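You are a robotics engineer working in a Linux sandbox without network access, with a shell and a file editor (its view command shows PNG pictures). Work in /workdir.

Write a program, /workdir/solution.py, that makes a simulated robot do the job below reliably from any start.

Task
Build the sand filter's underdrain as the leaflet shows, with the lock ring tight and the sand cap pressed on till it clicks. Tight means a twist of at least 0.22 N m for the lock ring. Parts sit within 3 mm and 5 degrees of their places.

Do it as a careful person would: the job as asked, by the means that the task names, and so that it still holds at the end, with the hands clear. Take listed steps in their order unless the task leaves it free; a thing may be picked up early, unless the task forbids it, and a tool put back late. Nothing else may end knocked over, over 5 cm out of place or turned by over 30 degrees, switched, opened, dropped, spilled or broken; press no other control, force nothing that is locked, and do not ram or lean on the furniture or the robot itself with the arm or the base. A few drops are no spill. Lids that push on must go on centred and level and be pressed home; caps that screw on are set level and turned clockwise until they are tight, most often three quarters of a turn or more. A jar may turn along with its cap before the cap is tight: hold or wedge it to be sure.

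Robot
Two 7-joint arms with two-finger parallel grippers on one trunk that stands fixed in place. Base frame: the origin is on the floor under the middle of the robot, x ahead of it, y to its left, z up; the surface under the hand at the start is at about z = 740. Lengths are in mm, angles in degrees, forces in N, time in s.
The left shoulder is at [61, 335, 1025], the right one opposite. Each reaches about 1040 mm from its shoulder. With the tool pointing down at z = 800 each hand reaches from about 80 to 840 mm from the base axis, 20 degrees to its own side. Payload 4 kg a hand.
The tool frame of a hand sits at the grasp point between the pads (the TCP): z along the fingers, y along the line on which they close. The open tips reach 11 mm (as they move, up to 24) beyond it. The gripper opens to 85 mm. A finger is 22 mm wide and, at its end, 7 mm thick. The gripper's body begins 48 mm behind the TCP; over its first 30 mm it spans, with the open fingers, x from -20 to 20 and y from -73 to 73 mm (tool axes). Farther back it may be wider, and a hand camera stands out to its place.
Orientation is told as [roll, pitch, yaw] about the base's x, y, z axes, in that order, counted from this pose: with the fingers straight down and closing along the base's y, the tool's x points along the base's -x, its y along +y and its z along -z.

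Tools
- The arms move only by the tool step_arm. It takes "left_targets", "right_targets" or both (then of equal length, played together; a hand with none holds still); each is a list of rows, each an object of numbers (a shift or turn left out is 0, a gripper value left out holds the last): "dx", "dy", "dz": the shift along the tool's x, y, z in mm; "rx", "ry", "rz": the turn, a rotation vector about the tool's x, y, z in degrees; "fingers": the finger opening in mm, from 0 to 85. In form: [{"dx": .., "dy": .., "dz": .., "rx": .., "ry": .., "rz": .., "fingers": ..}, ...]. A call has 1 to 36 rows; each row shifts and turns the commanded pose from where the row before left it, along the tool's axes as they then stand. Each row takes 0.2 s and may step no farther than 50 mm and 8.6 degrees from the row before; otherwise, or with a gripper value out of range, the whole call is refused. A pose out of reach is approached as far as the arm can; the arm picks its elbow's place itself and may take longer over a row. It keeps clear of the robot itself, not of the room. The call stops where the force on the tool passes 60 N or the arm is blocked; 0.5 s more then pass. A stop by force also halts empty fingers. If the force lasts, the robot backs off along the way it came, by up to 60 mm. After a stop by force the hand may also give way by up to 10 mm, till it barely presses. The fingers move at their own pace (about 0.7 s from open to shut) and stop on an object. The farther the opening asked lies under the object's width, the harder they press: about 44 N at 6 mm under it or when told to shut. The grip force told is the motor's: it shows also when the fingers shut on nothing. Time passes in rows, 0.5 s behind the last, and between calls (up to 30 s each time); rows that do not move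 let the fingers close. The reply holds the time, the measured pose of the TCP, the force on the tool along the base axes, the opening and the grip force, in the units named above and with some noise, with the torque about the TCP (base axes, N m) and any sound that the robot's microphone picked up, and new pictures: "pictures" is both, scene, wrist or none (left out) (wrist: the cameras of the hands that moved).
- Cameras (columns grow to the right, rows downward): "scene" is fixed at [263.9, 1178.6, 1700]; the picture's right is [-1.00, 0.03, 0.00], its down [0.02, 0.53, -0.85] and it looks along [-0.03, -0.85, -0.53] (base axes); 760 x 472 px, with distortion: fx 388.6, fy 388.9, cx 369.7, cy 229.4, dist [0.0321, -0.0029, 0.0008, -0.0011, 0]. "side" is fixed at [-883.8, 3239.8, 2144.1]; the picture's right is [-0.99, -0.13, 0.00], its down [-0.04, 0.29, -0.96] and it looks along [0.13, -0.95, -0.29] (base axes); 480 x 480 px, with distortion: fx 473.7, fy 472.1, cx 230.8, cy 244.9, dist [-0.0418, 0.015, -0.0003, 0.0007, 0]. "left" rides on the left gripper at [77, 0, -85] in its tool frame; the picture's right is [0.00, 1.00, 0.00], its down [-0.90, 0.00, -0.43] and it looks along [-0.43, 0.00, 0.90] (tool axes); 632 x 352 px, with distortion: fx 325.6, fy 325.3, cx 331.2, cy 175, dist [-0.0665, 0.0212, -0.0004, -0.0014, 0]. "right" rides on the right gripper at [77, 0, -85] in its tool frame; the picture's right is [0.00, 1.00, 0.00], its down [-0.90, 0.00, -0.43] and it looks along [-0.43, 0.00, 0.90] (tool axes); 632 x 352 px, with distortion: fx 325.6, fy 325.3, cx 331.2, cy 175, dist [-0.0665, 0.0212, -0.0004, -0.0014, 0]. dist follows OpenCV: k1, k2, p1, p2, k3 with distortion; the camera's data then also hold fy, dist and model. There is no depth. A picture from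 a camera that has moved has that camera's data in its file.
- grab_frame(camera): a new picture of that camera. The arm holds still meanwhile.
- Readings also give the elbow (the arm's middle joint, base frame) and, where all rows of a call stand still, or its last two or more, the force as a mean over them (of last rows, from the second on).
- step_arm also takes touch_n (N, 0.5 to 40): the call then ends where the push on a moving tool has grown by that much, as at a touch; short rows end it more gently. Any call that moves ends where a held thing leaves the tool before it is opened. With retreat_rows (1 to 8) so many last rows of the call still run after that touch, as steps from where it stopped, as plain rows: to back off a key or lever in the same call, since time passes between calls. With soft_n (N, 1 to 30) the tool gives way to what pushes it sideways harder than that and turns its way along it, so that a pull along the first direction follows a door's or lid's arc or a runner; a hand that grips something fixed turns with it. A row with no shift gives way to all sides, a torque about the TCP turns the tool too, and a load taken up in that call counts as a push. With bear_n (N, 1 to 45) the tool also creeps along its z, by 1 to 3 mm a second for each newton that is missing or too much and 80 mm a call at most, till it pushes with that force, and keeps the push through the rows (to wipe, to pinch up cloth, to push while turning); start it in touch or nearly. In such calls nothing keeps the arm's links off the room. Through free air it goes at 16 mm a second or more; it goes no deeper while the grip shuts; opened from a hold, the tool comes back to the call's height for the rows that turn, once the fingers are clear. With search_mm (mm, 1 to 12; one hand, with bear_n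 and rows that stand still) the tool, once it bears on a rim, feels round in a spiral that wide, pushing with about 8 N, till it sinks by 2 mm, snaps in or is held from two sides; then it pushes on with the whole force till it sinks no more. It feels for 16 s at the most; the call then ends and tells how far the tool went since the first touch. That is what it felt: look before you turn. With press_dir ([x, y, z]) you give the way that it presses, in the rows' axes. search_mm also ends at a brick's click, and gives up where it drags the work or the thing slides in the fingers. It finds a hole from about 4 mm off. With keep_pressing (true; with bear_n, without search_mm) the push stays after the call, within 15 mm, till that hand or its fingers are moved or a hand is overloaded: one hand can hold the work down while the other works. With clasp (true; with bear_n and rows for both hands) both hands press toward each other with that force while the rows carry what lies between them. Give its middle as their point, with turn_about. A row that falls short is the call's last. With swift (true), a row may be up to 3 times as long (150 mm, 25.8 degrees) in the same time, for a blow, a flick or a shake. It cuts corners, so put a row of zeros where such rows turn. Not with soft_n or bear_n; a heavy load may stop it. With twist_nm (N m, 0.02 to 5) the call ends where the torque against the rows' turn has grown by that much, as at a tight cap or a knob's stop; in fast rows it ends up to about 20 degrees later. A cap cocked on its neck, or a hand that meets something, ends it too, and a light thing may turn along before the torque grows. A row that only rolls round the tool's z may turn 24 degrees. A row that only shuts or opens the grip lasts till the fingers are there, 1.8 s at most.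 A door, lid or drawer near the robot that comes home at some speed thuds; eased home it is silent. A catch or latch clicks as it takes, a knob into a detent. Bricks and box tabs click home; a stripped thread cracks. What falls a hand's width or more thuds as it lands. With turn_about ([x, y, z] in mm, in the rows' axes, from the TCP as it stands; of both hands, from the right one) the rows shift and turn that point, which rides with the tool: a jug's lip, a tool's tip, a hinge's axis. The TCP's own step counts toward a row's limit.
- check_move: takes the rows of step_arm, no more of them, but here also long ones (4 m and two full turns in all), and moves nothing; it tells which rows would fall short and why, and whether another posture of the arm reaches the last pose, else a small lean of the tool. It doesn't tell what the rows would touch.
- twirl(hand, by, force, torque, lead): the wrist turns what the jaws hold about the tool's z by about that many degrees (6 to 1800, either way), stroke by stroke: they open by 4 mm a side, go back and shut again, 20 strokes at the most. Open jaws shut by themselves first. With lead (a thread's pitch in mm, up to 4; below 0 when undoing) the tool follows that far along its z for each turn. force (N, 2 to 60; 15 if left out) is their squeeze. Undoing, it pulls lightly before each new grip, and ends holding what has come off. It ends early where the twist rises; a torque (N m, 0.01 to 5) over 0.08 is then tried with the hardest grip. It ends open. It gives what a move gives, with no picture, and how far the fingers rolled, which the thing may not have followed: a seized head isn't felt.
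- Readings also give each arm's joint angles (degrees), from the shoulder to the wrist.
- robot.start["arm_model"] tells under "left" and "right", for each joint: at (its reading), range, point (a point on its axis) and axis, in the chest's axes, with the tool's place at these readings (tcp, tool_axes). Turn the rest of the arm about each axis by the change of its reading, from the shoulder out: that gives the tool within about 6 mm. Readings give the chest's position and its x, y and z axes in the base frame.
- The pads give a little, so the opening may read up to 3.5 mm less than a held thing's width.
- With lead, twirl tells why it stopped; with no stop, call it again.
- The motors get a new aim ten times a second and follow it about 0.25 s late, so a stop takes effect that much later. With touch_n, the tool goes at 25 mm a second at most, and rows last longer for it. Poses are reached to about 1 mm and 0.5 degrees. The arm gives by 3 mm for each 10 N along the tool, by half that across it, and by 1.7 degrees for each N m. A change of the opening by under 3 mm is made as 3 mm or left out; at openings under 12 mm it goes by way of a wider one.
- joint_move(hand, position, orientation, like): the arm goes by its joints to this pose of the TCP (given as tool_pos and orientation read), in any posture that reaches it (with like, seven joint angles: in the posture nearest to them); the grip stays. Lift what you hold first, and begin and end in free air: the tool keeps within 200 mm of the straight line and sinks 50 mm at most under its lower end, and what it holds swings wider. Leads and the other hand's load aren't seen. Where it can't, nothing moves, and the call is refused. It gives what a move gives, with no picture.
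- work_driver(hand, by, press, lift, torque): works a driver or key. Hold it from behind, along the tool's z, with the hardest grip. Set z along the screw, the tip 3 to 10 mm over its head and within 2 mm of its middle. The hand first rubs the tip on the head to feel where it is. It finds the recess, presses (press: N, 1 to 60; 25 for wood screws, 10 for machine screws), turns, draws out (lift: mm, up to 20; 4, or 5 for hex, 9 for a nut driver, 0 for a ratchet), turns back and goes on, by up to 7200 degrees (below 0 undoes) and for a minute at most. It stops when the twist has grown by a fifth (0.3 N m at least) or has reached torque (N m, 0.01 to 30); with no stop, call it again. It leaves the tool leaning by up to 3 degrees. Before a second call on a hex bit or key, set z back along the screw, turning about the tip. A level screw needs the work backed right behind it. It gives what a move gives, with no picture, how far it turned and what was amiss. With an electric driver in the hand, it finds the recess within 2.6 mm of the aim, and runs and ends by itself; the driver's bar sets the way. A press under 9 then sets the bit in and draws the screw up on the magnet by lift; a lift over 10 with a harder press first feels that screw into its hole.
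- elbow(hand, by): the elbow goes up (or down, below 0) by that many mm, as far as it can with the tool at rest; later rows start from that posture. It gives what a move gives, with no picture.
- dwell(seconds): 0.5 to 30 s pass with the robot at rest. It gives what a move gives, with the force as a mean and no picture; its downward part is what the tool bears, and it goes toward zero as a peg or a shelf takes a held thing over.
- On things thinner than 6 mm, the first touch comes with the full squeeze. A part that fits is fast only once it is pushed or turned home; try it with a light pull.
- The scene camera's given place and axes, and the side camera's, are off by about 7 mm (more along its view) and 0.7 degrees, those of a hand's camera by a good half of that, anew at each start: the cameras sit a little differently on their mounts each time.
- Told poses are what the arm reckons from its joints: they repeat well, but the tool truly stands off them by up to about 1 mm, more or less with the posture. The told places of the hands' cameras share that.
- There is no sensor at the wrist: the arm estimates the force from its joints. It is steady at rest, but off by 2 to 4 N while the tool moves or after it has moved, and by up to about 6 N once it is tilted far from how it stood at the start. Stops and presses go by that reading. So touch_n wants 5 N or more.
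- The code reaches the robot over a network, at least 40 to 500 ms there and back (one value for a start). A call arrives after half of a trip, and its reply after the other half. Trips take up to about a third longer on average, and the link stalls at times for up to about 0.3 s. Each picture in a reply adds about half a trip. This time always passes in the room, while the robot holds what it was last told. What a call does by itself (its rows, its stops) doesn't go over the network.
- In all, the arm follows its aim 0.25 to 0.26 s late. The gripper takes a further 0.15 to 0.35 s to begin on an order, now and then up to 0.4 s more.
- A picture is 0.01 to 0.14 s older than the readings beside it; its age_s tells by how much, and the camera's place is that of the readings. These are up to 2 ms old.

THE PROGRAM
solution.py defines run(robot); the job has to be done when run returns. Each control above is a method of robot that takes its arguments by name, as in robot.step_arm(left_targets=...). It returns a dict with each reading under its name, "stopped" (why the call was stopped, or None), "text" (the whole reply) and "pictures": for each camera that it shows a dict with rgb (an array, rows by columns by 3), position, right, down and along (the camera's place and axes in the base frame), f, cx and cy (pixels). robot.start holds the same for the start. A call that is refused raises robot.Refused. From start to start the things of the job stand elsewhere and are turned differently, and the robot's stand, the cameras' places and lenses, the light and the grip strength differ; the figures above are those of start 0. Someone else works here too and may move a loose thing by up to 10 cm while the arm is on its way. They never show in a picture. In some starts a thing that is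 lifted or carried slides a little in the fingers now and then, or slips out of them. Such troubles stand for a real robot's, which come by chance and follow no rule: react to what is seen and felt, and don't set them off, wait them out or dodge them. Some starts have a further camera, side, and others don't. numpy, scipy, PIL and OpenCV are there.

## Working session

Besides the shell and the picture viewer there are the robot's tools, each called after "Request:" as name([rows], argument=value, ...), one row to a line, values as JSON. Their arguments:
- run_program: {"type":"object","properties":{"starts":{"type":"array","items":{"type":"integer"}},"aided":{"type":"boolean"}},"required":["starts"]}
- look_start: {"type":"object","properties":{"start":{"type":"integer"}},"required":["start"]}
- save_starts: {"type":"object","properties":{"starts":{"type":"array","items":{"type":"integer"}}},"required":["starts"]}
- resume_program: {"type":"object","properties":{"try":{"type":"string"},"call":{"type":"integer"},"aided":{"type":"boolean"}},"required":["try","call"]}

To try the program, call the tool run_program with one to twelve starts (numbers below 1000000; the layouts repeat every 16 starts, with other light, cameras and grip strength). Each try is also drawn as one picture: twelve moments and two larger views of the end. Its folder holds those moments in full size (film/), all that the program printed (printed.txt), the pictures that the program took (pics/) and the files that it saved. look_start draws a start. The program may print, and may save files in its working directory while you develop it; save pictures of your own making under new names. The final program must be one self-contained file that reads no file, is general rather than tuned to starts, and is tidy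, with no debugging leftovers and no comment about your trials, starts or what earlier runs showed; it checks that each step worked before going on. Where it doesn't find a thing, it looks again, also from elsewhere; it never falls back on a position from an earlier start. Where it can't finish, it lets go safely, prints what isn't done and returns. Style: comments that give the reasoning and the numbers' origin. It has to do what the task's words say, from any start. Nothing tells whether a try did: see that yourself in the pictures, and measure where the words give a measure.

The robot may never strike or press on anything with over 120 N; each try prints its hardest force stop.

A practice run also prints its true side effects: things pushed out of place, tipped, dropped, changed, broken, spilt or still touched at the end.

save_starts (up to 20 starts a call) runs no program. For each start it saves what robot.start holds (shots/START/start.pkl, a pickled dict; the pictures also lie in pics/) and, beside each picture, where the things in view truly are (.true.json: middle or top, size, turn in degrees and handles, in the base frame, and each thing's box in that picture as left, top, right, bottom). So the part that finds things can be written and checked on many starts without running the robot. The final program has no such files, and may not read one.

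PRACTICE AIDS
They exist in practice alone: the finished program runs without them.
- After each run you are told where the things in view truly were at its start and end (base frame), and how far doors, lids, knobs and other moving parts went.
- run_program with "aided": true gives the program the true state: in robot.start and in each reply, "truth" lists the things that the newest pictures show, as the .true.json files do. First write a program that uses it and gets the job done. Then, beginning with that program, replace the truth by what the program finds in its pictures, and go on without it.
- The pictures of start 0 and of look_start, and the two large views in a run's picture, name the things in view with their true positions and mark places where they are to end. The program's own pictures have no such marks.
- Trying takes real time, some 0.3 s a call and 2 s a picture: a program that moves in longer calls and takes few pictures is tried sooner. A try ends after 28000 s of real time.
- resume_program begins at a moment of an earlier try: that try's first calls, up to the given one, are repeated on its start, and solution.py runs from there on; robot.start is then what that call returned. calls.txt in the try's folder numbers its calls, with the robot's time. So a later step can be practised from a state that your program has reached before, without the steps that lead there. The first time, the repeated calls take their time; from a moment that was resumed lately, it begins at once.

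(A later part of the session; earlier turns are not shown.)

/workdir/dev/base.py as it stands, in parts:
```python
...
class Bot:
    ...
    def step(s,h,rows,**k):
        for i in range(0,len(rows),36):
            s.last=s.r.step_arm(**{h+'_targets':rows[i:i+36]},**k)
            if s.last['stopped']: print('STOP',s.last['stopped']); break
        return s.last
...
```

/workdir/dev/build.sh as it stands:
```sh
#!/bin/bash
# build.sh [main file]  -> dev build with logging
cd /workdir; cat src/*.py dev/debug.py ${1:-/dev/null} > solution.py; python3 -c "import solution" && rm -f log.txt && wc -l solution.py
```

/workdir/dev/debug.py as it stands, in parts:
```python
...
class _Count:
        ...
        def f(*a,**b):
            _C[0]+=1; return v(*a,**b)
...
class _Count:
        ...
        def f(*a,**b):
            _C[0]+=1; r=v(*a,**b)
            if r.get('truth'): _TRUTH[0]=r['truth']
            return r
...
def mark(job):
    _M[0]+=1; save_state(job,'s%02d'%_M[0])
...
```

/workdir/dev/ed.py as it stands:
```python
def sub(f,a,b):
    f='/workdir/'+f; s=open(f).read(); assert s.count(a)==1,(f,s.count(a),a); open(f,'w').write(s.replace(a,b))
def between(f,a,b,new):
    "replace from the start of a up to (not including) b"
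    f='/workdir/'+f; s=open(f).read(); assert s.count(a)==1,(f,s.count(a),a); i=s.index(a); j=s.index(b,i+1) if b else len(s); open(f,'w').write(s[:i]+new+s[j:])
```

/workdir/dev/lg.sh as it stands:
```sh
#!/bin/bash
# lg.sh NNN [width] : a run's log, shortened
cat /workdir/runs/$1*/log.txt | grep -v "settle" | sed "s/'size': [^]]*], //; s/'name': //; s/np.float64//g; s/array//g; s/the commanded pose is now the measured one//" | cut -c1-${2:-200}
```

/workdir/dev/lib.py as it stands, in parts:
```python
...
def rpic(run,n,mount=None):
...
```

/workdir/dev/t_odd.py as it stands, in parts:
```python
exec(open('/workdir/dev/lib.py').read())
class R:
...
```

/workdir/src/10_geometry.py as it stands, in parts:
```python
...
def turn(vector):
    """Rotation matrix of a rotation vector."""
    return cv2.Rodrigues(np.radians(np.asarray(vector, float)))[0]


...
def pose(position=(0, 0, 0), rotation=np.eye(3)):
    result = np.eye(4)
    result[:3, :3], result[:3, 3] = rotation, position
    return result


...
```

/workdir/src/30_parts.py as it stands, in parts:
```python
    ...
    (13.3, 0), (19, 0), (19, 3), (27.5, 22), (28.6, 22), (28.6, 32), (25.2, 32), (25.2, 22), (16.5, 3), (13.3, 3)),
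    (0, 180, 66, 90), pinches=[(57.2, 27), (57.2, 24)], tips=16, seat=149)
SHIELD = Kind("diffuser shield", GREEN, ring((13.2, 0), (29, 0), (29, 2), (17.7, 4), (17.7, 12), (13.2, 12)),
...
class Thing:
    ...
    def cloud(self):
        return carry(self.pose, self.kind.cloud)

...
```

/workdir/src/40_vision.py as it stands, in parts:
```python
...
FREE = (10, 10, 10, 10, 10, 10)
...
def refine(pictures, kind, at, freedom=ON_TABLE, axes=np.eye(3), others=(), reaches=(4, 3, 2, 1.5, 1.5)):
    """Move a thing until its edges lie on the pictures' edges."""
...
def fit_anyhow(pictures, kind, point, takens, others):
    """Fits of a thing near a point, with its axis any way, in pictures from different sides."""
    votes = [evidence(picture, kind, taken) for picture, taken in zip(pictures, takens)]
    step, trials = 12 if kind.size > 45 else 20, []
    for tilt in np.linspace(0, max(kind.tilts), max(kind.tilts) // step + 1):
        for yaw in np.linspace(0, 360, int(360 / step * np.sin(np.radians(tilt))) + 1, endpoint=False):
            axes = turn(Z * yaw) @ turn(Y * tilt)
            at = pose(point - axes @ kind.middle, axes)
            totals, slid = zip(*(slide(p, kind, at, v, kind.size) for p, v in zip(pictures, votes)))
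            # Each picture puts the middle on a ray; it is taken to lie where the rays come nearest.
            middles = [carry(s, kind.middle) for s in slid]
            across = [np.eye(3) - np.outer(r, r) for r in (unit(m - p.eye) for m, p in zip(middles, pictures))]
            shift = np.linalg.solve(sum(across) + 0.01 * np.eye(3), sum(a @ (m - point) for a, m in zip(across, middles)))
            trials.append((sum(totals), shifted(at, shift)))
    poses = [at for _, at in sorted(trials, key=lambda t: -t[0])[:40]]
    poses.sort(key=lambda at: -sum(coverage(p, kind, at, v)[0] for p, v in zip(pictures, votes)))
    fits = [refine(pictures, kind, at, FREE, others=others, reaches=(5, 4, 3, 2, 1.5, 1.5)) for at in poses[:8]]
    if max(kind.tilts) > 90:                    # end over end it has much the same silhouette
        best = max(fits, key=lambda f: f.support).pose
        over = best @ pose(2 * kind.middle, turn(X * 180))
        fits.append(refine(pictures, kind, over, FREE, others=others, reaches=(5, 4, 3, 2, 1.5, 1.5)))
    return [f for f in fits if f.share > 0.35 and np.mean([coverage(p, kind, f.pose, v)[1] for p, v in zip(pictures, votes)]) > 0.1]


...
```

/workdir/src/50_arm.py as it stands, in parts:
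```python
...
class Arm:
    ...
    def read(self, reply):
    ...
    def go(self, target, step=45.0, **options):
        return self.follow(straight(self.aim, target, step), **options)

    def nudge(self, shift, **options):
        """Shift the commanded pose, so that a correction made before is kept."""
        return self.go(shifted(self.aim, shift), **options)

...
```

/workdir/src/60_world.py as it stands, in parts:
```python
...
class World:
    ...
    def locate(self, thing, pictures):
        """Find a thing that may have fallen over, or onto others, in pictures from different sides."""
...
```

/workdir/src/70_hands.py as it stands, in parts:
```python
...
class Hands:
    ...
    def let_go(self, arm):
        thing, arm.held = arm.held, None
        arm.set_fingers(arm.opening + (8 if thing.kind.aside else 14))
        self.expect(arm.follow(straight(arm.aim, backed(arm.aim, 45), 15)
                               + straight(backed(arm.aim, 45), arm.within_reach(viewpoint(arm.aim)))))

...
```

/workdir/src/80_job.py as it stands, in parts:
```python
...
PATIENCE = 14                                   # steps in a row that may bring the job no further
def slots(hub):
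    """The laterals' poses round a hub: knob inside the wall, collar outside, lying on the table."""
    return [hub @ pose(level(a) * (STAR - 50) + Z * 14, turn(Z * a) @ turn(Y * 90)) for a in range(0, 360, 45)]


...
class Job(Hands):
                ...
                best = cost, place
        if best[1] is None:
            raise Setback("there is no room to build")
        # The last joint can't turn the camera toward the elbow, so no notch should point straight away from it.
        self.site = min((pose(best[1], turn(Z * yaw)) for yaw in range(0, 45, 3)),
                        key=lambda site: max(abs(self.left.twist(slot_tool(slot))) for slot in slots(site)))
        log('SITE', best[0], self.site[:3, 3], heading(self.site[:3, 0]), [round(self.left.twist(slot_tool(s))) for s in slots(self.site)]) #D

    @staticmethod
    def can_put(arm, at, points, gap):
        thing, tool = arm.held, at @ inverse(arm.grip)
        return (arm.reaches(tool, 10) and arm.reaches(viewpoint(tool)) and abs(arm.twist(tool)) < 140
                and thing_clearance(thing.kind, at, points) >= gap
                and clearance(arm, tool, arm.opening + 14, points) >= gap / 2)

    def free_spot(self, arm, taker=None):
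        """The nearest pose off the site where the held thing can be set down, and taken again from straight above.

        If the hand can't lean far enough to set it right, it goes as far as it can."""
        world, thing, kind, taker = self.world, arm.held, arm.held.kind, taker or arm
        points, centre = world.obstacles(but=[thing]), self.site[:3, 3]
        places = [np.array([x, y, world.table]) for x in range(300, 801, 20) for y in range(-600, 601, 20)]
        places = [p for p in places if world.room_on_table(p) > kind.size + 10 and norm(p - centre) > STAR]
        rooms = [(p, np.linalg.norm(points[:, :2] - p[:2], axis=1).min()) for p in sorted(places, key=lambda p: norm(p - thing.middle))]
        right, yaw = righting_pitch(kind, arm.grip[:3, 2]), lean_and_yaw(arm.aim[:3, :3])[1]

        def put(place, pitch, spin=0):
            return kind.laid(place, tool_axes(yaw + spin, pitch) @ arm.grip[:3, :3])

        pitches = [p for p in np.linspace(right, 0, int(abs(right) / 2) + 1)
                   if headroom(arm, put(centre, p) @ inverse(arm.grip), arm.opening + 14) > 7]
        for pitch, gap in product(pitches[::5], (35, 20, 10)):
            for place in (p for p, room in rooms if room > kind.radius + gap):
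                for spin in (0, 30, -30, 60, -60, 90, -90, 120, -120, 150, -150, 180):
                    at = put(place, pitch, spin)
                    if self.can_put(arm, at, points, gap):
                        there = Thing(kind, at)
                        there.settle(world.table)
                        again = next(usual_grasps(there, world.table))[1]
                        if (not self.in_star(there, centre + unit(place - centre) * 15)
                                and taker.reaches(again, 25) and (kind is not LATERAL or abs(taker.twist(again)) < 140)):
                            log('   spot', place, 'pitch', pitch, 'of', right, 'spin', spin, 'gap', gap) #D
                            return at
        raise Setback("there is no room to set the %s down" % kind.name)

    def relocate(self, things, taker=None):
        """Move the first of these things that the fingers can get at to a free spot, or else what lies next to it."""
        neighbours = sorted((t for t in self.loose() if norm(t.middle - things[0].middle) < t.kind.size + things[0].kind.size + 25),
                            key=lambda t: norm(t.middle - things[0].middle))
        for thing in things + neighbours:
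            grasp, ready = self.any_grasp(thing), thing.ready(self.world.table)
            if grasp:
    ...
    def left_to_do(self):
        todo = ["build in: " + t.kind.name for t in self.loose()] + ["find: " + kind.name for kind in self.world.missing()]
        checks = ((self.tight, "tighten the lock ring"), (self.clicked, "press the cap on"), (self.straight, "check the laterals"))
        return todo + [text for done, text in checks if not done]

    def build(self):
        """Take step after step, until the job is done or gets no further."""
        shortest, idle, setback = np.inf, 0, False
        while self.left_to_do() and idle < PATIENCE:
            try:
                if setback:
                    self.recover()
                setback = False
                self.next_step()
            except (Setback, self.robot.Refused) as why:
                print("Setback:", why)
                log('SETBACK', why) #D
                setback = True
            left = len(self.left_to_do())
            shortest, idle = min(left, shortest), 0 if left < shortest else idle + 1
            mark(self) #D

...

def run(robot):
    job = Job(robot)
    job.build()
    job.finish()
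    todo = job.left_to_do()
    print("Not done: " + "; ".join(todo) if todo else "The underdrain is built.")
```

View /tmp/a.png

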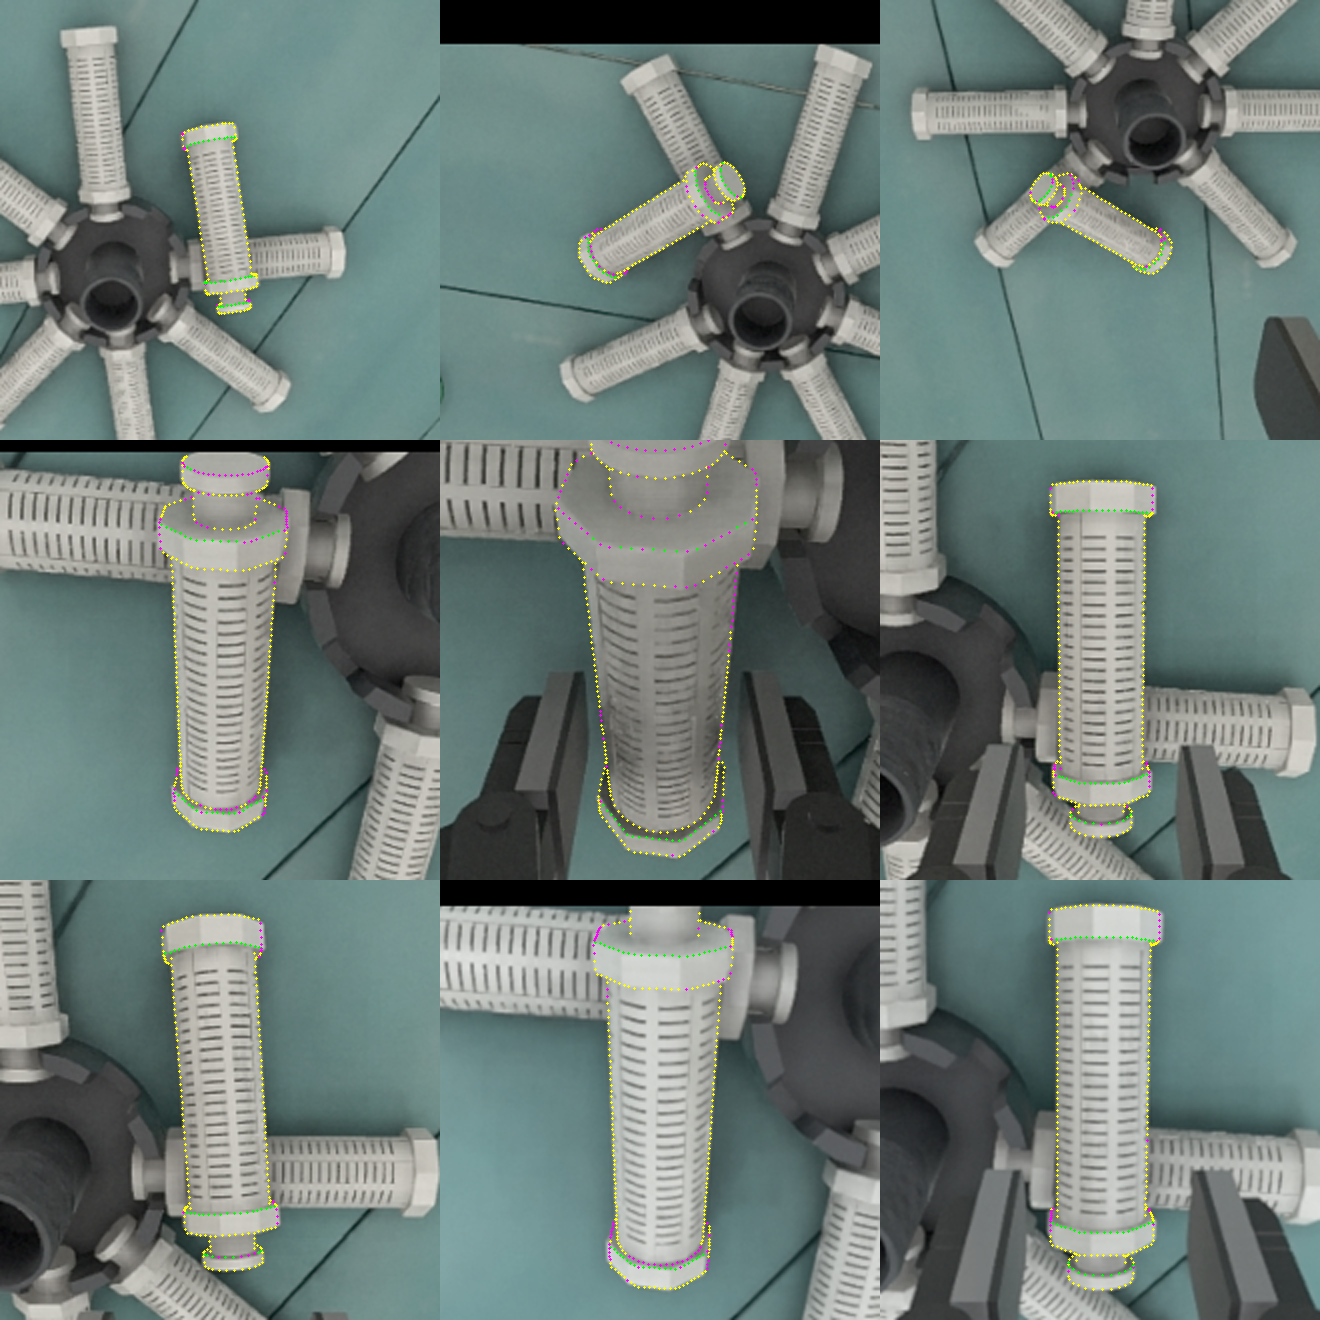

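```bash
cd /workdir && export OMP_NUM_THREADS=1 OPENBLAS_NUM_THREADS=1 && cat dev/ed.py && python3 - <<'EOF'
import sys; sys.path.insert(0,'/workdir/dev')
from ed import *
s=open('/workdir/src/40_vision.py').read()
old=s[s.index("    fits = [refine(pictures, kind, at, FREE, others=others, reaches=(5, 4, 3, 2, 1.5, 1.5)) for at in poses[:8]]"):s.index("    return [f for f in fits if f.share > 0.35 and np.mean")]
new='''
    def fit_from(at):
        return refine(pictures, kind, at, FREE, others=others, reaches=(5, 4, 3, 2, 1.5, 1.5))

    fits = [fit_from(at) for at in poses[:8]]
    # End over end it has much the same silhouette, and along a tube the edges may catch on its slots.
    for _ in range(2):
        best = max(fits, key=lambda f: f.support)
        for over, along in product((180, 0), (0, -4, 4, -8, 8) if best.support < 0.85 else ()):
            fits.append(fit_from(best.pose @ pose(kind.middle + Z * along, turn(X * over)) @ pose(-kind.middle)))
'''
open('/workdir/src/40_vision.py','w').write(s.replace(old,new))
EOF
cat > /tmp/t2.py <<'EOF'
exec(open('/workdir/dev/lib.py').read())
def log(*a): print(*a)
R='027_start1'
for ns in ((182,183,184),(190,191,192),(195,196,197),(200,201,202),(205,206,207)):
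    ps=[rpic(R,n)[0] for n in ns]; w=rpic(R,ns[-1])[1]
    t=[t for t in w.things if t.doubt][0]
    t0=time.time(); w.locate(t,ps); print(time.time()-t0)
EOF
python3 /tmp/t2.py | sed 's/np.float64//g'
```

```text
def sub(f,a,b):
    f='/workdir/'+f; s=open(f).read(); assert s.count(a)==1,(f,s.count(a),a); open(f,'w').write(s.replace(a,b))
def between(f,a,b,new):
    "replace from the start of a up to (not including) b"
    f='/workdir/'+f; s=open(f).read(); assert s.count(a)==1,(f,s.count(a),a); i=s.index(a); j=s.index(b,i+1) if b else len(s); open(f,'w').write(s[:i]+new+s[j:])
   locate slotted lateral [array([601.55,  81.71, 765.06])] [(0.64), (0.64), (0.66), (0.63), (0.62), (0.9), (0.74), (0.69), (0.8), (0.7), (0.8)]
   located [612.59  68.39 770.48] tilt 107.53355972458945 yaw 129.69780315917885 low 1.5470921573512442
2.687147855758667
   locate slotted lateral [array([599.79,  84.41, 765.06]), array([614.86,  46.51, 830.06])] [(0.65), (0.65), (0.66), (0.61), (0.6), (0.62), (0.66), (0.62), (0.6), (0.6), (0.62), (0.66), (0.62), (0.6), (0.61), (0.63), (0.61), (0.62), (0.94), (0.94), (0.68), (0.76), (0.69), (0.79)]
   located [612.81  68.55 770.08] tilt 107.3419587739413 yaw 129.6469869230488 low 1.4670207637939257
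6.279552698135376
   locate slotted lateral [array([599.11,  85.71, 760.06])] [(0.62), (0.66), (0.63), (0.62), (0.64), (0.65), (0.64), (0.63), (0.65), (0.83), (0.61), (0.9)]
   located [612.71  68.56 770.69] tilt 107.04602183498007 yaw 129.78902735428284 low 2.142988839664099
3.4354028701782227Traceback (most recent call last):
  File "/tmp/t2.py", line 6, in <module>
    t=[t for t in w.things if t.doubt][0]
      ~~~~~~~~~~~~~~~~~~~~~~~~~~~~~~~~^^^
IndexError: list index out of range
```

```bash
cd /workdir && dev/lg.sh 027_start1 230 | grep -v TRUE | grep -v "pic " | head -150
```

```text
[432] =========== DROP slotted lateral (90, 50, 0) {'spin': 70, 'az': 150}
[432] PICK slotted lateral [593.6   90.72 754.14] left cost 1.54 rpy [ 0. -0. 81.] twist 74.15
[439]    at grasp 0.94 0.8 shift [0.24 0.32 0.19] [-0.01  0.06 -0.1 ] in tool [ 0.33 -0.47 12.96] q [20.8, 54.7, -6.2, 73.5, 6.5, 52.9, 70.4]
[440]    closed 23.7 39.5 [ 0.2 -2.6 -0.1]
[448] PICK slotted lateral [478.13  98.07 753.44] left cost 12.6 rpy [  0.   0. 122.] twist 29.99
[455]    at grasp 0.96 1.0 shift [-0.03 -0.21 -0.46] [-0.01  0.3  -0.1 ] in tool [29.49  0.15 12.56] q [29.8, 41.7, 3.5, 105.2, -4.0, 33.4, 31.3]
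[457]    closed 23.7 39.3 [-0.1 -1.9  1.9]
[458] RELOCATE
[458]    spot [560.   200.   739.44] pitch -0.2 of -0.2 spin -90 gap 35
[462]    grip [29.49 -0.   12.76] free 0.92 0.72 [0.04 0.21 0.33] [-0.01 -0.32  0.12] 23.7
[464]    set down 25.7 [561.05 199.79 752.91] wanted [560.   200.   753.45] tilt 89.68
[468] PICK slotted lateral [560.85 199.66 753.44] left cost 4.61 rpy [ 0. -0. 35.] twist 130.04
[473]    at grasp 0.93 0.88 shift [-0.34  0.1  -0.35] [-0.   -0.64  0.05] in tool [-0.17 -0.49 13.36] q [2.7, 49.3, -19.9, 90.7, 22.2, 44.1, 112.6]
[475]    closed 23.9 35.5 [-1.7 -2.1  0.3]
[476] INSERT 2 twist 74.22
[478]    grip [-0.29 -0.   13.66] free 0.94 0.64 [ 0.01 -0.21  0.52] [-0.    0.41 -0.17] 23.7
[478]    refit filter hub 0.77 0.31 [580.69   7.91 740.06] moved [0.06 0.17 0.  ] -0.0
[483]    mid None [-5.98  0.28  1.21]
[484]    down [ 1.52 -0.74  0.89] [-1.  -1.5  4.4] [19.8, 54.5, -8.3, 74.3, 8.9, 52.1, 68.5]
[488]    seated 0.78 0.97 [ 0.79 -0.65  1.25] 0.36
[488] RESULT slotted lateral True ['L', 'L']
[488] STATE s01 calls 41
[488] =========== DROP hub cover (75, 80, 0) {}
[488] PICK hub cover [ 467.95 -155.88  746.19] left cost 0.11 rpy [  0.  -0. 135.] twist -5.36
[495]    at grasp 0.76 0.87 shift [ 0.1   0.16 -0.41] [ 0.01 -0.75 -0.  ] in tool [ 0.25  0.78 26.86] q [51.7, 59.7, 4.3, 61.1, -4.0, 59.4, -2.5]
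[496]    closed 51.9 41.9 [-3.1 -3.3 -0.7]
[518]    locate hub cover [([518.32, -97.37, 774.44])] [(0.94), (0.7), (0.94), (0.89)]
[518]    located [512.22 -81.05 762.26] tilt 21.46 yaw -47.01 low 0.34
[518] PICK hub cover [512.22 -81.05 762.26] left cost 41.26 rpy [ -6. -13. 148.] twist -12.19
[528]    at grasp 0.88 0.78 shift [0.27 0.32 0.29] [-0.03  0.15  0.  ] in tool [-1.61  0.1  28.1 ] q [43.5, 70.0, -0.4, 35.8, 3.1, 89.3, -11.2]
[529]    closed 51.7 43.4 [-1.1 -2.4  1.6]
[530] RELOCATE
[530]    spot [ 460.   -160.    739.44] pitch 7.54 of 7.54 spin 0 gap 35
[532]    grip [-1.62  0.   28.62] free 0.93 0.76 [-0.   -0.45  0.08] [ 0.  -0.5 -0. ] 51.7
[535]    set down 24.5 [ 460.29 -159.81  740.73] wanted [ 460.   -160.    739.44] tilt 0.58
[554]    locate hub cover [] [(0.88)]
[554]    located [ 458.98 -160.26  746.81] tilt 0.0 yaw 0.0 low 0.0
[554] RESULT hub cover True ['S', 'R(cover 21)', 'S']
[554] STATE s02 calls 77
[554] =========== DROP sealing ring (80, 80, 0) {}
[554] PICK sealing ring [ 521.2  -385.75  743.81] right cost 0.08 rpy [  0.  -0. 180.] twist -4.03
[563]    at grasp 0.92 0.76 shift [-0.3   0.44  0.28] [-0.02 -1.33 -0.  ] in tool [ 0.2  19.12 26.07] q [-16.6, 44.4, -18.1, 102.6, 21.2, 36.2, -13.9]
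[565]    closed 10.8 43.5 [-1.   1.7 -0.2]
[583]    locate sealing ring [([563.82, -84.28, 775.06])] [(0.96), (0.65)]
[583]    located [557.19 -85.37 762.27] tilt 51.9 yaw 175.69 low 0.24
[583] DRAG sealing ring [557.19 -85.37 762.27] [-57.96 -15.53   0.  ] 9.31
[610]    locate sealing ring [([546.02, -92.34, 775.06])] [(0.63), (0.94), (0.94), (0.75), (0.75)]
[610]    located [542.8  -85.37 757.09] tilt 33.73 yaw 175.75 low 0.05
[610] PICK sealing ring [542.8  -85.37 757.09] right cost 76.45 rpy [  8.   5. -16.] twist -153.69
[621]    call elbow {'by': 65.6577202097842} [ 551.7 -122.4  843.9] [5.5, 43.5, -20.6, 85.4, 6.1, 52.0, 139.2] F [-0.6  1.6  0. ] 
[625]    at grasp 0.86 0.66 shift [-0.1   0.43  0.06] [ 0.    2.32 -0.3 ] in tool [-10.98  18.11  25.87] q [7.1, 48.9, -19.8, 90.2, 5.7, 42.5, 139.2]
[626]    closed 8.0 43.5 [-1.   1.1 -0.8]
[627] RELOCATE
[627]    spot [ 560.   -200.    740.06] pitch 37.71 of 37.71 spin 120 gap 35
[637]    grip [-10.96  19.1   25.88] free 0.59 0.49 [-0.9   1.31  0.68] [-0.   1.3  0. ] 8.0
[640]    set down 25.2 [ 560.77 -200.15  738.85] wanted [ 560.   -200.    740.06] tilt 1.53
[653]    locate sealing ring [] [(0.92)]
[653]    located [ 558.86 -200.26  743.81] tilt 0.0 yaw 0.0 low 0.0
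[653] RESULT sealing ring True ['S', 'R( ring 52)', 'S', 'R( ring 34)', 'S']
[653] STATE s03 calls 125
[653] =========== DROP lock ring (95, 80, 0) {}
[653] PICK lock ring [ 655.66 -509.7   748.06] right cost 0.03 rpy [  0.  -0. 165.] twist -1.34
[663]    at grasp 0.85 1.0 shift [-0.33  0.35  0.65] [ 0.  -0.9 -0. ] in tool [-0.3  -0.42 23.54] q [0.5, 62.9, 39.7, 65.5, -39.1, 64.2, 24.7]
[664]    closed 54.5 39.3 [-0.1  0.9 -1.3]
[684]    locate lock ring [([ 575.22, -111.46,  780.06])] [(0.92), (0.92), (0.91)]
[684]    located [ 577.31 -118.75  763.19] tilt 37.94 yaw -4.8 low -0.24
[684] PICK lock ring [ 577.31 -118.75  763.19] right cost 67.61 rpy [ -26.    1. -147.] twist -38.59
[694]    at grasp 0.98 0.9 shift [-0.01 -0.03 -0.13] [-0.   -0.99 -0.11] in tool [-3.97 -0.41 22.54] q [23.3, 58.9, 29.6, 73.8, -50.4, 73.5, 54.5]
[696]    closed 55.6 43.4 [-1.2  2.6 -0.3]
[697] RELOCATE
[697]    spot [ 660.   -180.    740.06] pitch 29.81 of 29.81 spin 30 gap 35
[700]    grip [-4.27  0.   22.78] free 0.9 0.82 [ 0.93  0.21 -0.53] [ 0.01 -0.34  0.01] 55.6
[704]    set down 24.1 [ 660.7  -179.32  741.68] wanted [ 660.   -180.    740.06] tilt 0.06
[719]    locate lock ring [] [(0.86)]
[719]    located [ 660.62 -179.78  748.06] tilt 0.0 yaw 0.0 low 0.0
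[719] RESULT lock ring True ['S', 'R( ring 38)', 'S']
[719] STATE s04 calls 163
[719] =========== DROP standpipe (260, 50, 20) {'az': -100}
[719] PICK standpipe [ 827.03 -141.71  827.56] right cost 48.03 rpy [   0.   24. -165.] twist -1.45
[730]    at grasp 0.83 1.0 shift [ 0.59  0.01 -0.1 ] [0.   0.05 0.05] in tool [-60.24  -0.71 146.61] q [26.9, 60.2, 40.8, 47.0, -42.7, 59.0, 19.4]
[731]    closed 24.8 38.2 [ 1.4  2.1 -2.4]
[752]    locate standpipe [] [(0.94)]
[752]    located [ 527.86 -279.99  827.56] tilt 0.0 yaw 0.0 low 0.0
[752] RESULT standpipe True ['S']
[752] STATE s05 calls 183
[752] =========== DROP sand cap (230, 170, 45) {}
[752] PICK sand cap [ 487.87 -253.56  751.46] right cost 48.58 rpy [  0. -24. -15.] twist -29.15
[768]    at grasp 1.0 1.0 shift [-0.37  0.12  0.39] [-0.    0.69  0.07] in tool [ 7.75  0.13 28.45] q [39.0, 39.4, 26.2, 131.3, 17.4, -8.0, 126.2]
[769]    closed 32.8 39.9 [ 0.9  1.5 -2.9]
[777]    follow right {} [ 513.2 -209.4  940.3] F [-2.9  2.1 -1. ] open 55.2 heard: thud
[789]    locate sand cap [([ 460.77, -255.93,  760.06])] [(0.67), (0.95), (0.93), (0.95), (0.81), (0.75), (0.95), (0.92), (0.74)]
[789]    located [ 460.25 -257.31  751.88] tilt 176.64 yaw 109.92 low 0.07
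[789] PICK sand cap [ 460.25 -257.31  751.88] right cost 365.63 rpy [  0. -42. -70.] twist -24.54
[802]    at grasp 0.87 1.0 shift [-0.69  0.01  0.32] [-0.   -0.78  0.2 ] in tool [-5.72 -0.16 10.75] q [55.2, 53.7, 19.6, 109.7, 39.5, 43.9, 34.2]
[804]    closed 32.8 40.1 [ 2.6  0.4 -0.9]
[805] RELOCATE
[805]    spot [ 640.   -380.    740.06] pitch 62.46 of 135.0 spin -30 gap 35
[812]    grip [-5.34  0.   10.65] free 1.0 0.64 [-0.46  0.2   0.53] [ 0.   -0.03 -0.  ] 32.8
[815]    set down 25.8 [ 638.78 -390.25  753.72] wanted [ 638.12 -390.71  755.72] tilt 72.43
[830]    locate sand cap [] [(1.0)]
[830]    located [ 644.97 -359.98  753.09] tilt 147.39 yaw 96.72 low 0.11
[830] PICK sand cap [ 644.97 -359.98  753.09] right cost 263.27 rpy [  0. -42. -83.] twist -49.65
[843]    at grasp 0.86 1.0 shift [-0.3  -0.05 -0.12] [ 0.   -1.81 -0.09] in tool [-7.77  0.26 13.55] q [32.6, 64.5, 28.9, 74.9, 19.2, 54.1, 66.9]
[845]    closed 32.8 39.9 [ 2.  -1.1  0. ]
[846] RELOCATE
[846]    spot [ 680.   -420.    740.06] pitch 62.72 of 105.2 spin -30 gap 35
[851]    grip [-7.91  0.   14.17] free 1.0 0.54 [-0.3   0.18  0.51] [-0.    1.83  0.  ] 32.8
[853]    set down 25.6 [ 677.4  -426.4   749.44] wanted [ 676.97 -427.08  751.15] tilt 40.57
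[867]    locate sand cap [] [(0.9)]
[867]    located [ 674.81 -434.66  751.46] tilt 0.0 yaw -0.01 low 0.0
[867] RESULT sand cap True ['S', 'R(d cap 177)', 'S', 'R(d cap 147)', 'S']
[867] STATE s06 calls 237
[867] =========== DROP diffuser shield (230, 170, 55) {}
[867] PICK diffuser shield [480.83 237.84 746.06] right cost 0.13 rpy [   0.   -0. -120.] twist -6.6
[878]    at grasp 0.82 0.85 shift [-1.13  0.33  1.67] [ 0.02 -2.05 -0.  ] in tool [-0.85 -0.19 28.83] q [50.5, 73.0, -13.3, 31.1, 13.3, 76.4, 2.4]
[879]    closed 36.0 43.6 [0.5 1.5 0. ]
[884]    follow right {} [490.2 188.1 951.1] F [-1.5  2.6 -2.8] open 58.4 heard: thud
[886] RESULT diffuser shield True []
[886] STATE s07 calls 249
[886] =========== DROP diffuser basket (240, 150, 45) {'az': 80}
[886] PICK diffuser basket [ 765.76 -216.56  756.06] right cost 16.13 rpy [   0.    8. -165.] twist -6.33
[895]    at grasp 0.94 1.0 shift [0.55 0.16 0.  ] [-0.01 -0.68  0.  ] in tool [-8.12  0.67 36.56] q [4.0, 66.4, -14.7, 45.8, 14.5, 61.0, -0.1]
[896]    closed 57.3 40.3 [-0.3  1.3 -1.6]
[904]    follow right {} [608.7 227.2 934.5] F [ 1.8  2.9 -4.4] open 79.7 heard: thud
[906] PICK diffuser basket [752.16 253.06 756.06] right cost 385.49 rpy [ -0. -45.  15.] twist -122.67
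[916]    at grasp 0.9 1.0 shift [ 0.19 -0.18  0.33] [ 0.   -0.17 -0.11] in tool [-9.19 -0.24 -1.56] q [43.8, 81.6, -19.2, 29.7, 62.8, 41.0, 115.6]
[918]    closed 57.5 41.6 [ 1.1  2.2 -3. ]
[919] RELOCATE
[919]    spot [ 620.   -500.    740.06] pitch 64.52 of 135.08 spin -120 gap 35
[928]    grip [-9.33  0.   -1.42] free 0.8 0.78 [-0.38  0.33  0.82] [-0.03  0.34  0.02] 57.5
[931]    set down 22.8 [ 618.25 -513.69  759.38] wanted [ 616.08 -514.57  759.63] tilt 69.84
[946]    locate diffuser basket [] [(0.86)]
[946]    located [ 623.22 -499.16  765.81] tilt 70.02 yaw 74.01 low 0.94
[946] PICK diffuser basket [ 623.22 -499.16  765.81] right cost 53.56 rpy [   0.  -10. -106.] twist -76.76
[955]    call elbow {'by': 63.0326191764525} [ 624.5 -495.1  849.9] [-20.2, 50.0, -18.3, 69.6, 26.1, 65.8, 70.3] F [-0.1  0.4  0.1] 
[959]    at grasp 0.84 1.0 shift [ 0.45  0.04 -0.18] [0.01 0.92 0.1 ] in tool [-23.11   0.73  21.95] q [-18.9, 55.7, -16.8, 72.0, 27.8, 58.4, 67.7]
[960]    closed 57.3 42.5 [0.4 0.9 0.9]
[961] RELOCATE
[961]    spot [ 620.   -500.    740.06] pitch 59.76 of 59.76 spin 0 gap 35
[964]    grip [-23.43   0.    22.31] free 0.93 0.83 [-0.14  0.17  0.56] [0.01 1.11 0.01] 57.3
[967]    set down 25.9 [ 620.28 -500.15  739.78] wanted [ 620.   -500.    740.06] tilt 0.85
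[981]    locate diffuser basket [] [(0.9)]
[981]    located [ 620.4  -499.83  756.06] tilt 0.0 yaw 0.0 low 0.0
[981] RESULT diffuser basket True ['R(asket 180)', 'S', 'R(asket 70)', 'S']
[981] STATE s08 calls 298
[981] =========== DROP slotted lateral (35, 80, 0) {'spin': 40, 'az': 20}
[981] PICK slotted lateral [593.66  90.89 754.77] right cost 0.91 rpy [ -0.   0. -99.] twist -42.83
[992]    at grasp 0.96 0.99 shift [-0.16  0.28  0.54] [-0.   -0.31 -0.03] in tool [ 0.93  0.47 12.92] q [27.9, 70.7, -34.2, 43.5, 33.5, 72.9, 28.0]
[994]    closed 23.7 35.3 [ 0.3  1.3 -0.3]
[1012]    locate slotted lateral [([601.55,  81.71, 765.06]), ([625.02,  46.87, 825.06]), ([546.69, -96.55, 760.06])] [(0.64), (0.64), (0.66), (0.63), (0.62), (0.65), (0.6), (0.65), (0.6)]
```

```bash
cd /workdir && export OMP_NUM_THREADS=1 OPENBLAS_NUM_THREADS=1 && python3 - <<'EOF'
import sys; sys.path.insert(0,'/workdir/dev')
from ed import *
between('src/80_job.py','    def build(self):','def run(robot):','''    @staticmethod
    def attempt(step, *arguments):
        """Whether a step went through. Whatever stops it, the hands still have to be cleared afterwards."""
        try:
            step(*arguments)
        except Exception as why:
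            print("Setback:", why)
            log('SETBACK', why if isinstance(why, Setback) else __import__('traceback').format_exc()) #D
            return False
        return True

    def build(self):
        """Take step after step, until the job is done or gets no further."""
        shortest, idle, well = np.inf, 0, True
        while self.left_to_do() and idle < PATIENCE:
            well = (well or self.attempt(self.recover)) and self.attempt(self.next_step)
            left = len(self.left_to_do())
            shortest, idle = min(left, shortest), 0 if left < shortest else idle + 1
            mark(self) #D
        if not well:
            self.attempt(self.recover)

    def give_up(self, arm):
        """Lower what a hand still holds onto whatever is under it, and let go."""
        arm.nudge(-Z * (arm.held.cloud[:, 2].min() - self.world.table), touch_n=7)
        self.let_go(arm)

    def finish(self):
        """Leave the hands empty and clear of the work."""
        for arm in sorted(self.arms, key=lambda a: a is self.working):
            if arm.held is not None:
                self.attempt(self.give_up, arm)
            self.attempt(self.park, arm)


''')
sub('src/30_parts.py','(0, 180, 66, 90)','(0, 180, 69, 90)')
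EOF
grep -n "box(" src/*.py | head; dev/build.sh
```

```text
src/20_mesh.py:36:def box(xs, ys, zs):
2235 solution.py
```

Request:
run_program(starts=[4,6,7], aided=true)

```text
start 4: the program ran to its end; ended at 996 s after 641 calls; force stops 0; side effects: none; picture: runs/028_start4/film.png
truly, at the start (base frame, mm): filter hub middle [778.0, 60.0, 772.0], turned -1.0 degrees; slotted lateral middle [723.0, 502.0, 754.0], turned -93.0 degrees; slotted lateral middle [776.0, 311.0, 754.0], turned 112.0 degrees; slotted lateral middle [580.0, 215.0, 754.0], turned -16.0 degrees; slotted lateral middle [488.0, 265.0, 754.0], turned -91.0 degrees; slotted lateral middle [482.0, 504.0, 754.0], turned -76.0 degrees; slotted lateral middle [644.0, 569.0, 754.0], turned -61.0 degrees; slotted lateral middle [633.0, 403.0, 754.0], turned 91.0 degrees; slotted lateral middle [758.0, 220.0, 754.0], turned 180.0 degrees; hub cover middle [538.0, -311.0, 747.0], turned 118.0 degrees; sealing ring middle [548.0, -175.0, 744.0], turned -146.0 degrees; standpipe middle [829.0, -247.0, 827.0], turned 27.0 degrees; diffuser basket middle [653.0, 75.0, 756.0], turned -13.0 degrees; diffuser shield middle [789.0, -354.0, 746.0], turned -165.0 degrees; lock ring middle [503.0, -24.0, 748.0], turned -95.0 degrees; sand cap middle [732.0, -68.0, 751.0], turned 19.0 degrees
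truly, at the end (base frame, mm): filter hub middle [551.0, 27.0, 772.0], turned -37.0 degrees; slotted lateral middle [469.0, 13.0, 754.0], turned -170.0 degrees; slotted lateral middle [616.0, -27.0, 754.0], turned -42.0 degrees; slotted lateral middle [635.0, 35.0, 754.0], turned 3.0 degrees; slotted lateral middle [535.0, 109.0, 754.0], turned 104.0 degrees; slotted lateral middle [497.0, -37.0, 754.0], turned -133.0 degrees; slotted lateral middle [568.0, -56.0, 754.0], turned -76.0 degrees; slotted lateral middle [602.0, 93.0, 754.0], turned 52.0 degrees; slotted lateral middle [482.0, 73.0, 754.0], turned 149.0 degrees; hub cover middle [552.0, 26.0, 771.0], turned 121.0 degrees; standpipe middle [552.0, 26.0, 861.0], turned 162.0 degrees; diffuser basket middle [551.0, 27.0, 905.0], turned -28.0 degrees; diffuser shield middle [551.0, 26.0, 927.0], turned -125.0 degrees; lock ring middle [551.0, 27.0, 794.0], turned 30.0 degrees; sand cap middle [552.0, 26.0, 949.0], turned 4.0 degrees
The lock ring holds a twist of 0.35 N m.
Setback: the hub has been moved
Setback: the standpipe isn't in the fingers as it was taken
Setback: only 1 laterals are seen in their places
Setback: only 2 laterals are seen in their places
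Setback: only 2 laterals are seen in their places
Setback: only 2 laterals are seen in their places
Setback: only 2 laterals are seen in their places
Setback: only 3 laterals are seen in their places
Setback: only 3 laterals are seen in their places
Not done: check the laterals

start 6: the program ran to its end; ended at 718 s after 423 calls; force stops 0; side effects: none; picture: runs/028_start6/film.png
truly, at the start (base frame, mm): filter hub middle [527.0, 110.0, 772.0], turned 101.0 degrees; slotted lateral middle [406.0, 147.0, 754.0], turned 64.0 degrees; slotted lateral middle [402.0, 470.0, 754.0], turned -91.0 degrees; slotted lateral middle [580.0, 333.0, 754.0], turned 92.0 degrees; slotted lateral middle [640.0, 296.0, 754.0], turned -88.0 degrees; slotted lateral middle [472.0, 310.0, 754.0], turned 113.0 degrees; slotted lateral middle [360.0, 280.0, 754.0], turned 12.0 degrees; slotted lateral middle [656.0, 183.0, 754.0], turned -47.0 degrees; slotted lateral middle [797.0, 317.0, 754.0], turned -21.0 degrees; hub cover middle [662.0, -90.0, 747.0], turned -78.0 degrees; sealing ring middle [354.0, -114.0, 744.0], turned 26.0 degrees; standpipe middle [391.0, -13.0, 827.0], turned 80.0 degrees; diffuser basket middle [484.0, -93.0, 756.0], turned 40.0 degrees; diffuser shield middle [487.0, -355.0, 746.0], turned -19.0 degrees; lock ring middle [638.0, 18.0, 748.0], turned 101.0 degrees; sand cap middle [770.0, -300.0, 751.0], turned 155.0 degrees
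truly, at the end (base frame, mm): filter hub middle [492.0, 109.0, 772.0], turned 59.0 degrees; slotted lateral middle [535.0, 181.0, 754.0], turned 61.0 degrees; slotted lateral middle [410.0, 88.0, 754.0], turned -165.0 degrees; slotted lateral middle [573.0, 130.0, 754.0], turned 16.0 degrees; slotted lateral middle [449.0, 36.0, 754.0], turned -120.0 degrees; slotted lateral middle [471.0, 190.0, 754.0], turned 105.0 degrees; slotted lateral middle [564.0, 67.0, 754.0], turned -29.0 degrees; slotted lateral middle [513.0, 27.0, 754.0], turned -74.0 degrees; slotted lateral middle [419.0, 152.0, 754.0], turned 150.0 degrees; hub cover middle [493.0, 109.0, 771.0], turned -78.0 degrees; sealing ring middle [493.0, 109.0, 782.0], turned 2.0 degrees; standpipe middle [492.0, 109.0, 861.0], turned 100.0 degrees; diffuser basket middle [492.0, 109.0, 905.0], turned 60.0 degrees; diffuser shield middle [492.0, 110.0, 927.0], turned 31.0 degrees; lock ring middle [492.0, 109.0, 794.0], turned -135.0 degrees
The lock ring holds a twist of 0.33 N m.
The underdrain is built.

start 7: the program ran to its end; ended at 745 s after 431 calls; force stops 0; side effects: none; picture: runs/028_start7/film.png
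truly, at the start (base frame, mm): filter hub middle [558.0, -90.0, 772.0], turned -83.0 degrees; slotted lateral middle [384.0, 32.0, 754.0], turned 177.0 degrees; slotted lateral middle [526.0, 230.0, 754.0], turned -3.0 degrees; slotted lateral middle [530.0, 28.0, 754.0], turned -81.0 degrees; slotted lateral middle [651.0, 185.0, 754.0], turned -63.0 degrees; slotted lateral middle [404.0, 303.0, 754.0], turned 151.0 degrees; slotted lateral middle [431.0, 444.0, 754.0], turned 105.0 degrees; slotted lateral middle [662.0, 437.0, 754.0], turned 54.0 degrees; slotted lateral middle [564.0, 362.0, 754.0], turned -104.0 degrees; hub cover middle [399.0, -66.0, 747.0], turned 11.0 degrees; sealing ring middle [363.0, -179.0, 744.0], turned 88.0 degrees; standpipe middle [539.0, -377.0, 827.0], turned 129.0 degrees; diffuser basket middle [627.0, 75.0, 756.0], turned -172.0 degrees; diffuser shield middle [666.0, -236.0, 746.0], turned -115.0 degrees; lock ring middle [507.0, -273.0, 748.0], turned 137.0 degrees; sand cap middle [569.0, -194.0, 751.0], turned 76.0 degrees
truly, at the end (base frame, mm): filter hub middle [448.0, 119.0, 772.0], turned -124.0 degrees; slotted lateral middle [378.0, 165.0, 754.0], turned 147.0 degrees; slotted lateral middle [495.0, 189.0, 754.0], turned 57.0 degrees; slotted lateral middle [403.0, 48.0, 754.0], turned -121.0 degrees; slotted lateral middle [466.0, 36.0, 754.0], turned -76.0 degrees; slotted lateral middle [431.0, 201.0, 754.0], turned 102.0 degrees; slotted lateral middle [519.0, 73.0, 754.0], turned -32.0 degrees; slotted lateral middle [531.0, 136.0, 754.0], turned 12.0 degrees; slotted lateral middle [366.0, 101.0, 754.0], turned -167.0 degrees; hub cover middle [448.0, 119.0, 771.0], turned 8.0 degrees; sealing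 ring middle [448.0, 118.0, 782.0], turned 87.0 degrees; standpipe middle [447.0, 119.0, 861.0], turned 179.0 degrees; diffuser basket middle [447.0, 119.0, 905.0], turned -162.0 degrees; lock ring middle [448.0, 119.0, 794.0], turned -151.0 degrees
The lock ring holds a twist of 0.33 N m.
The underdrain is built.
```

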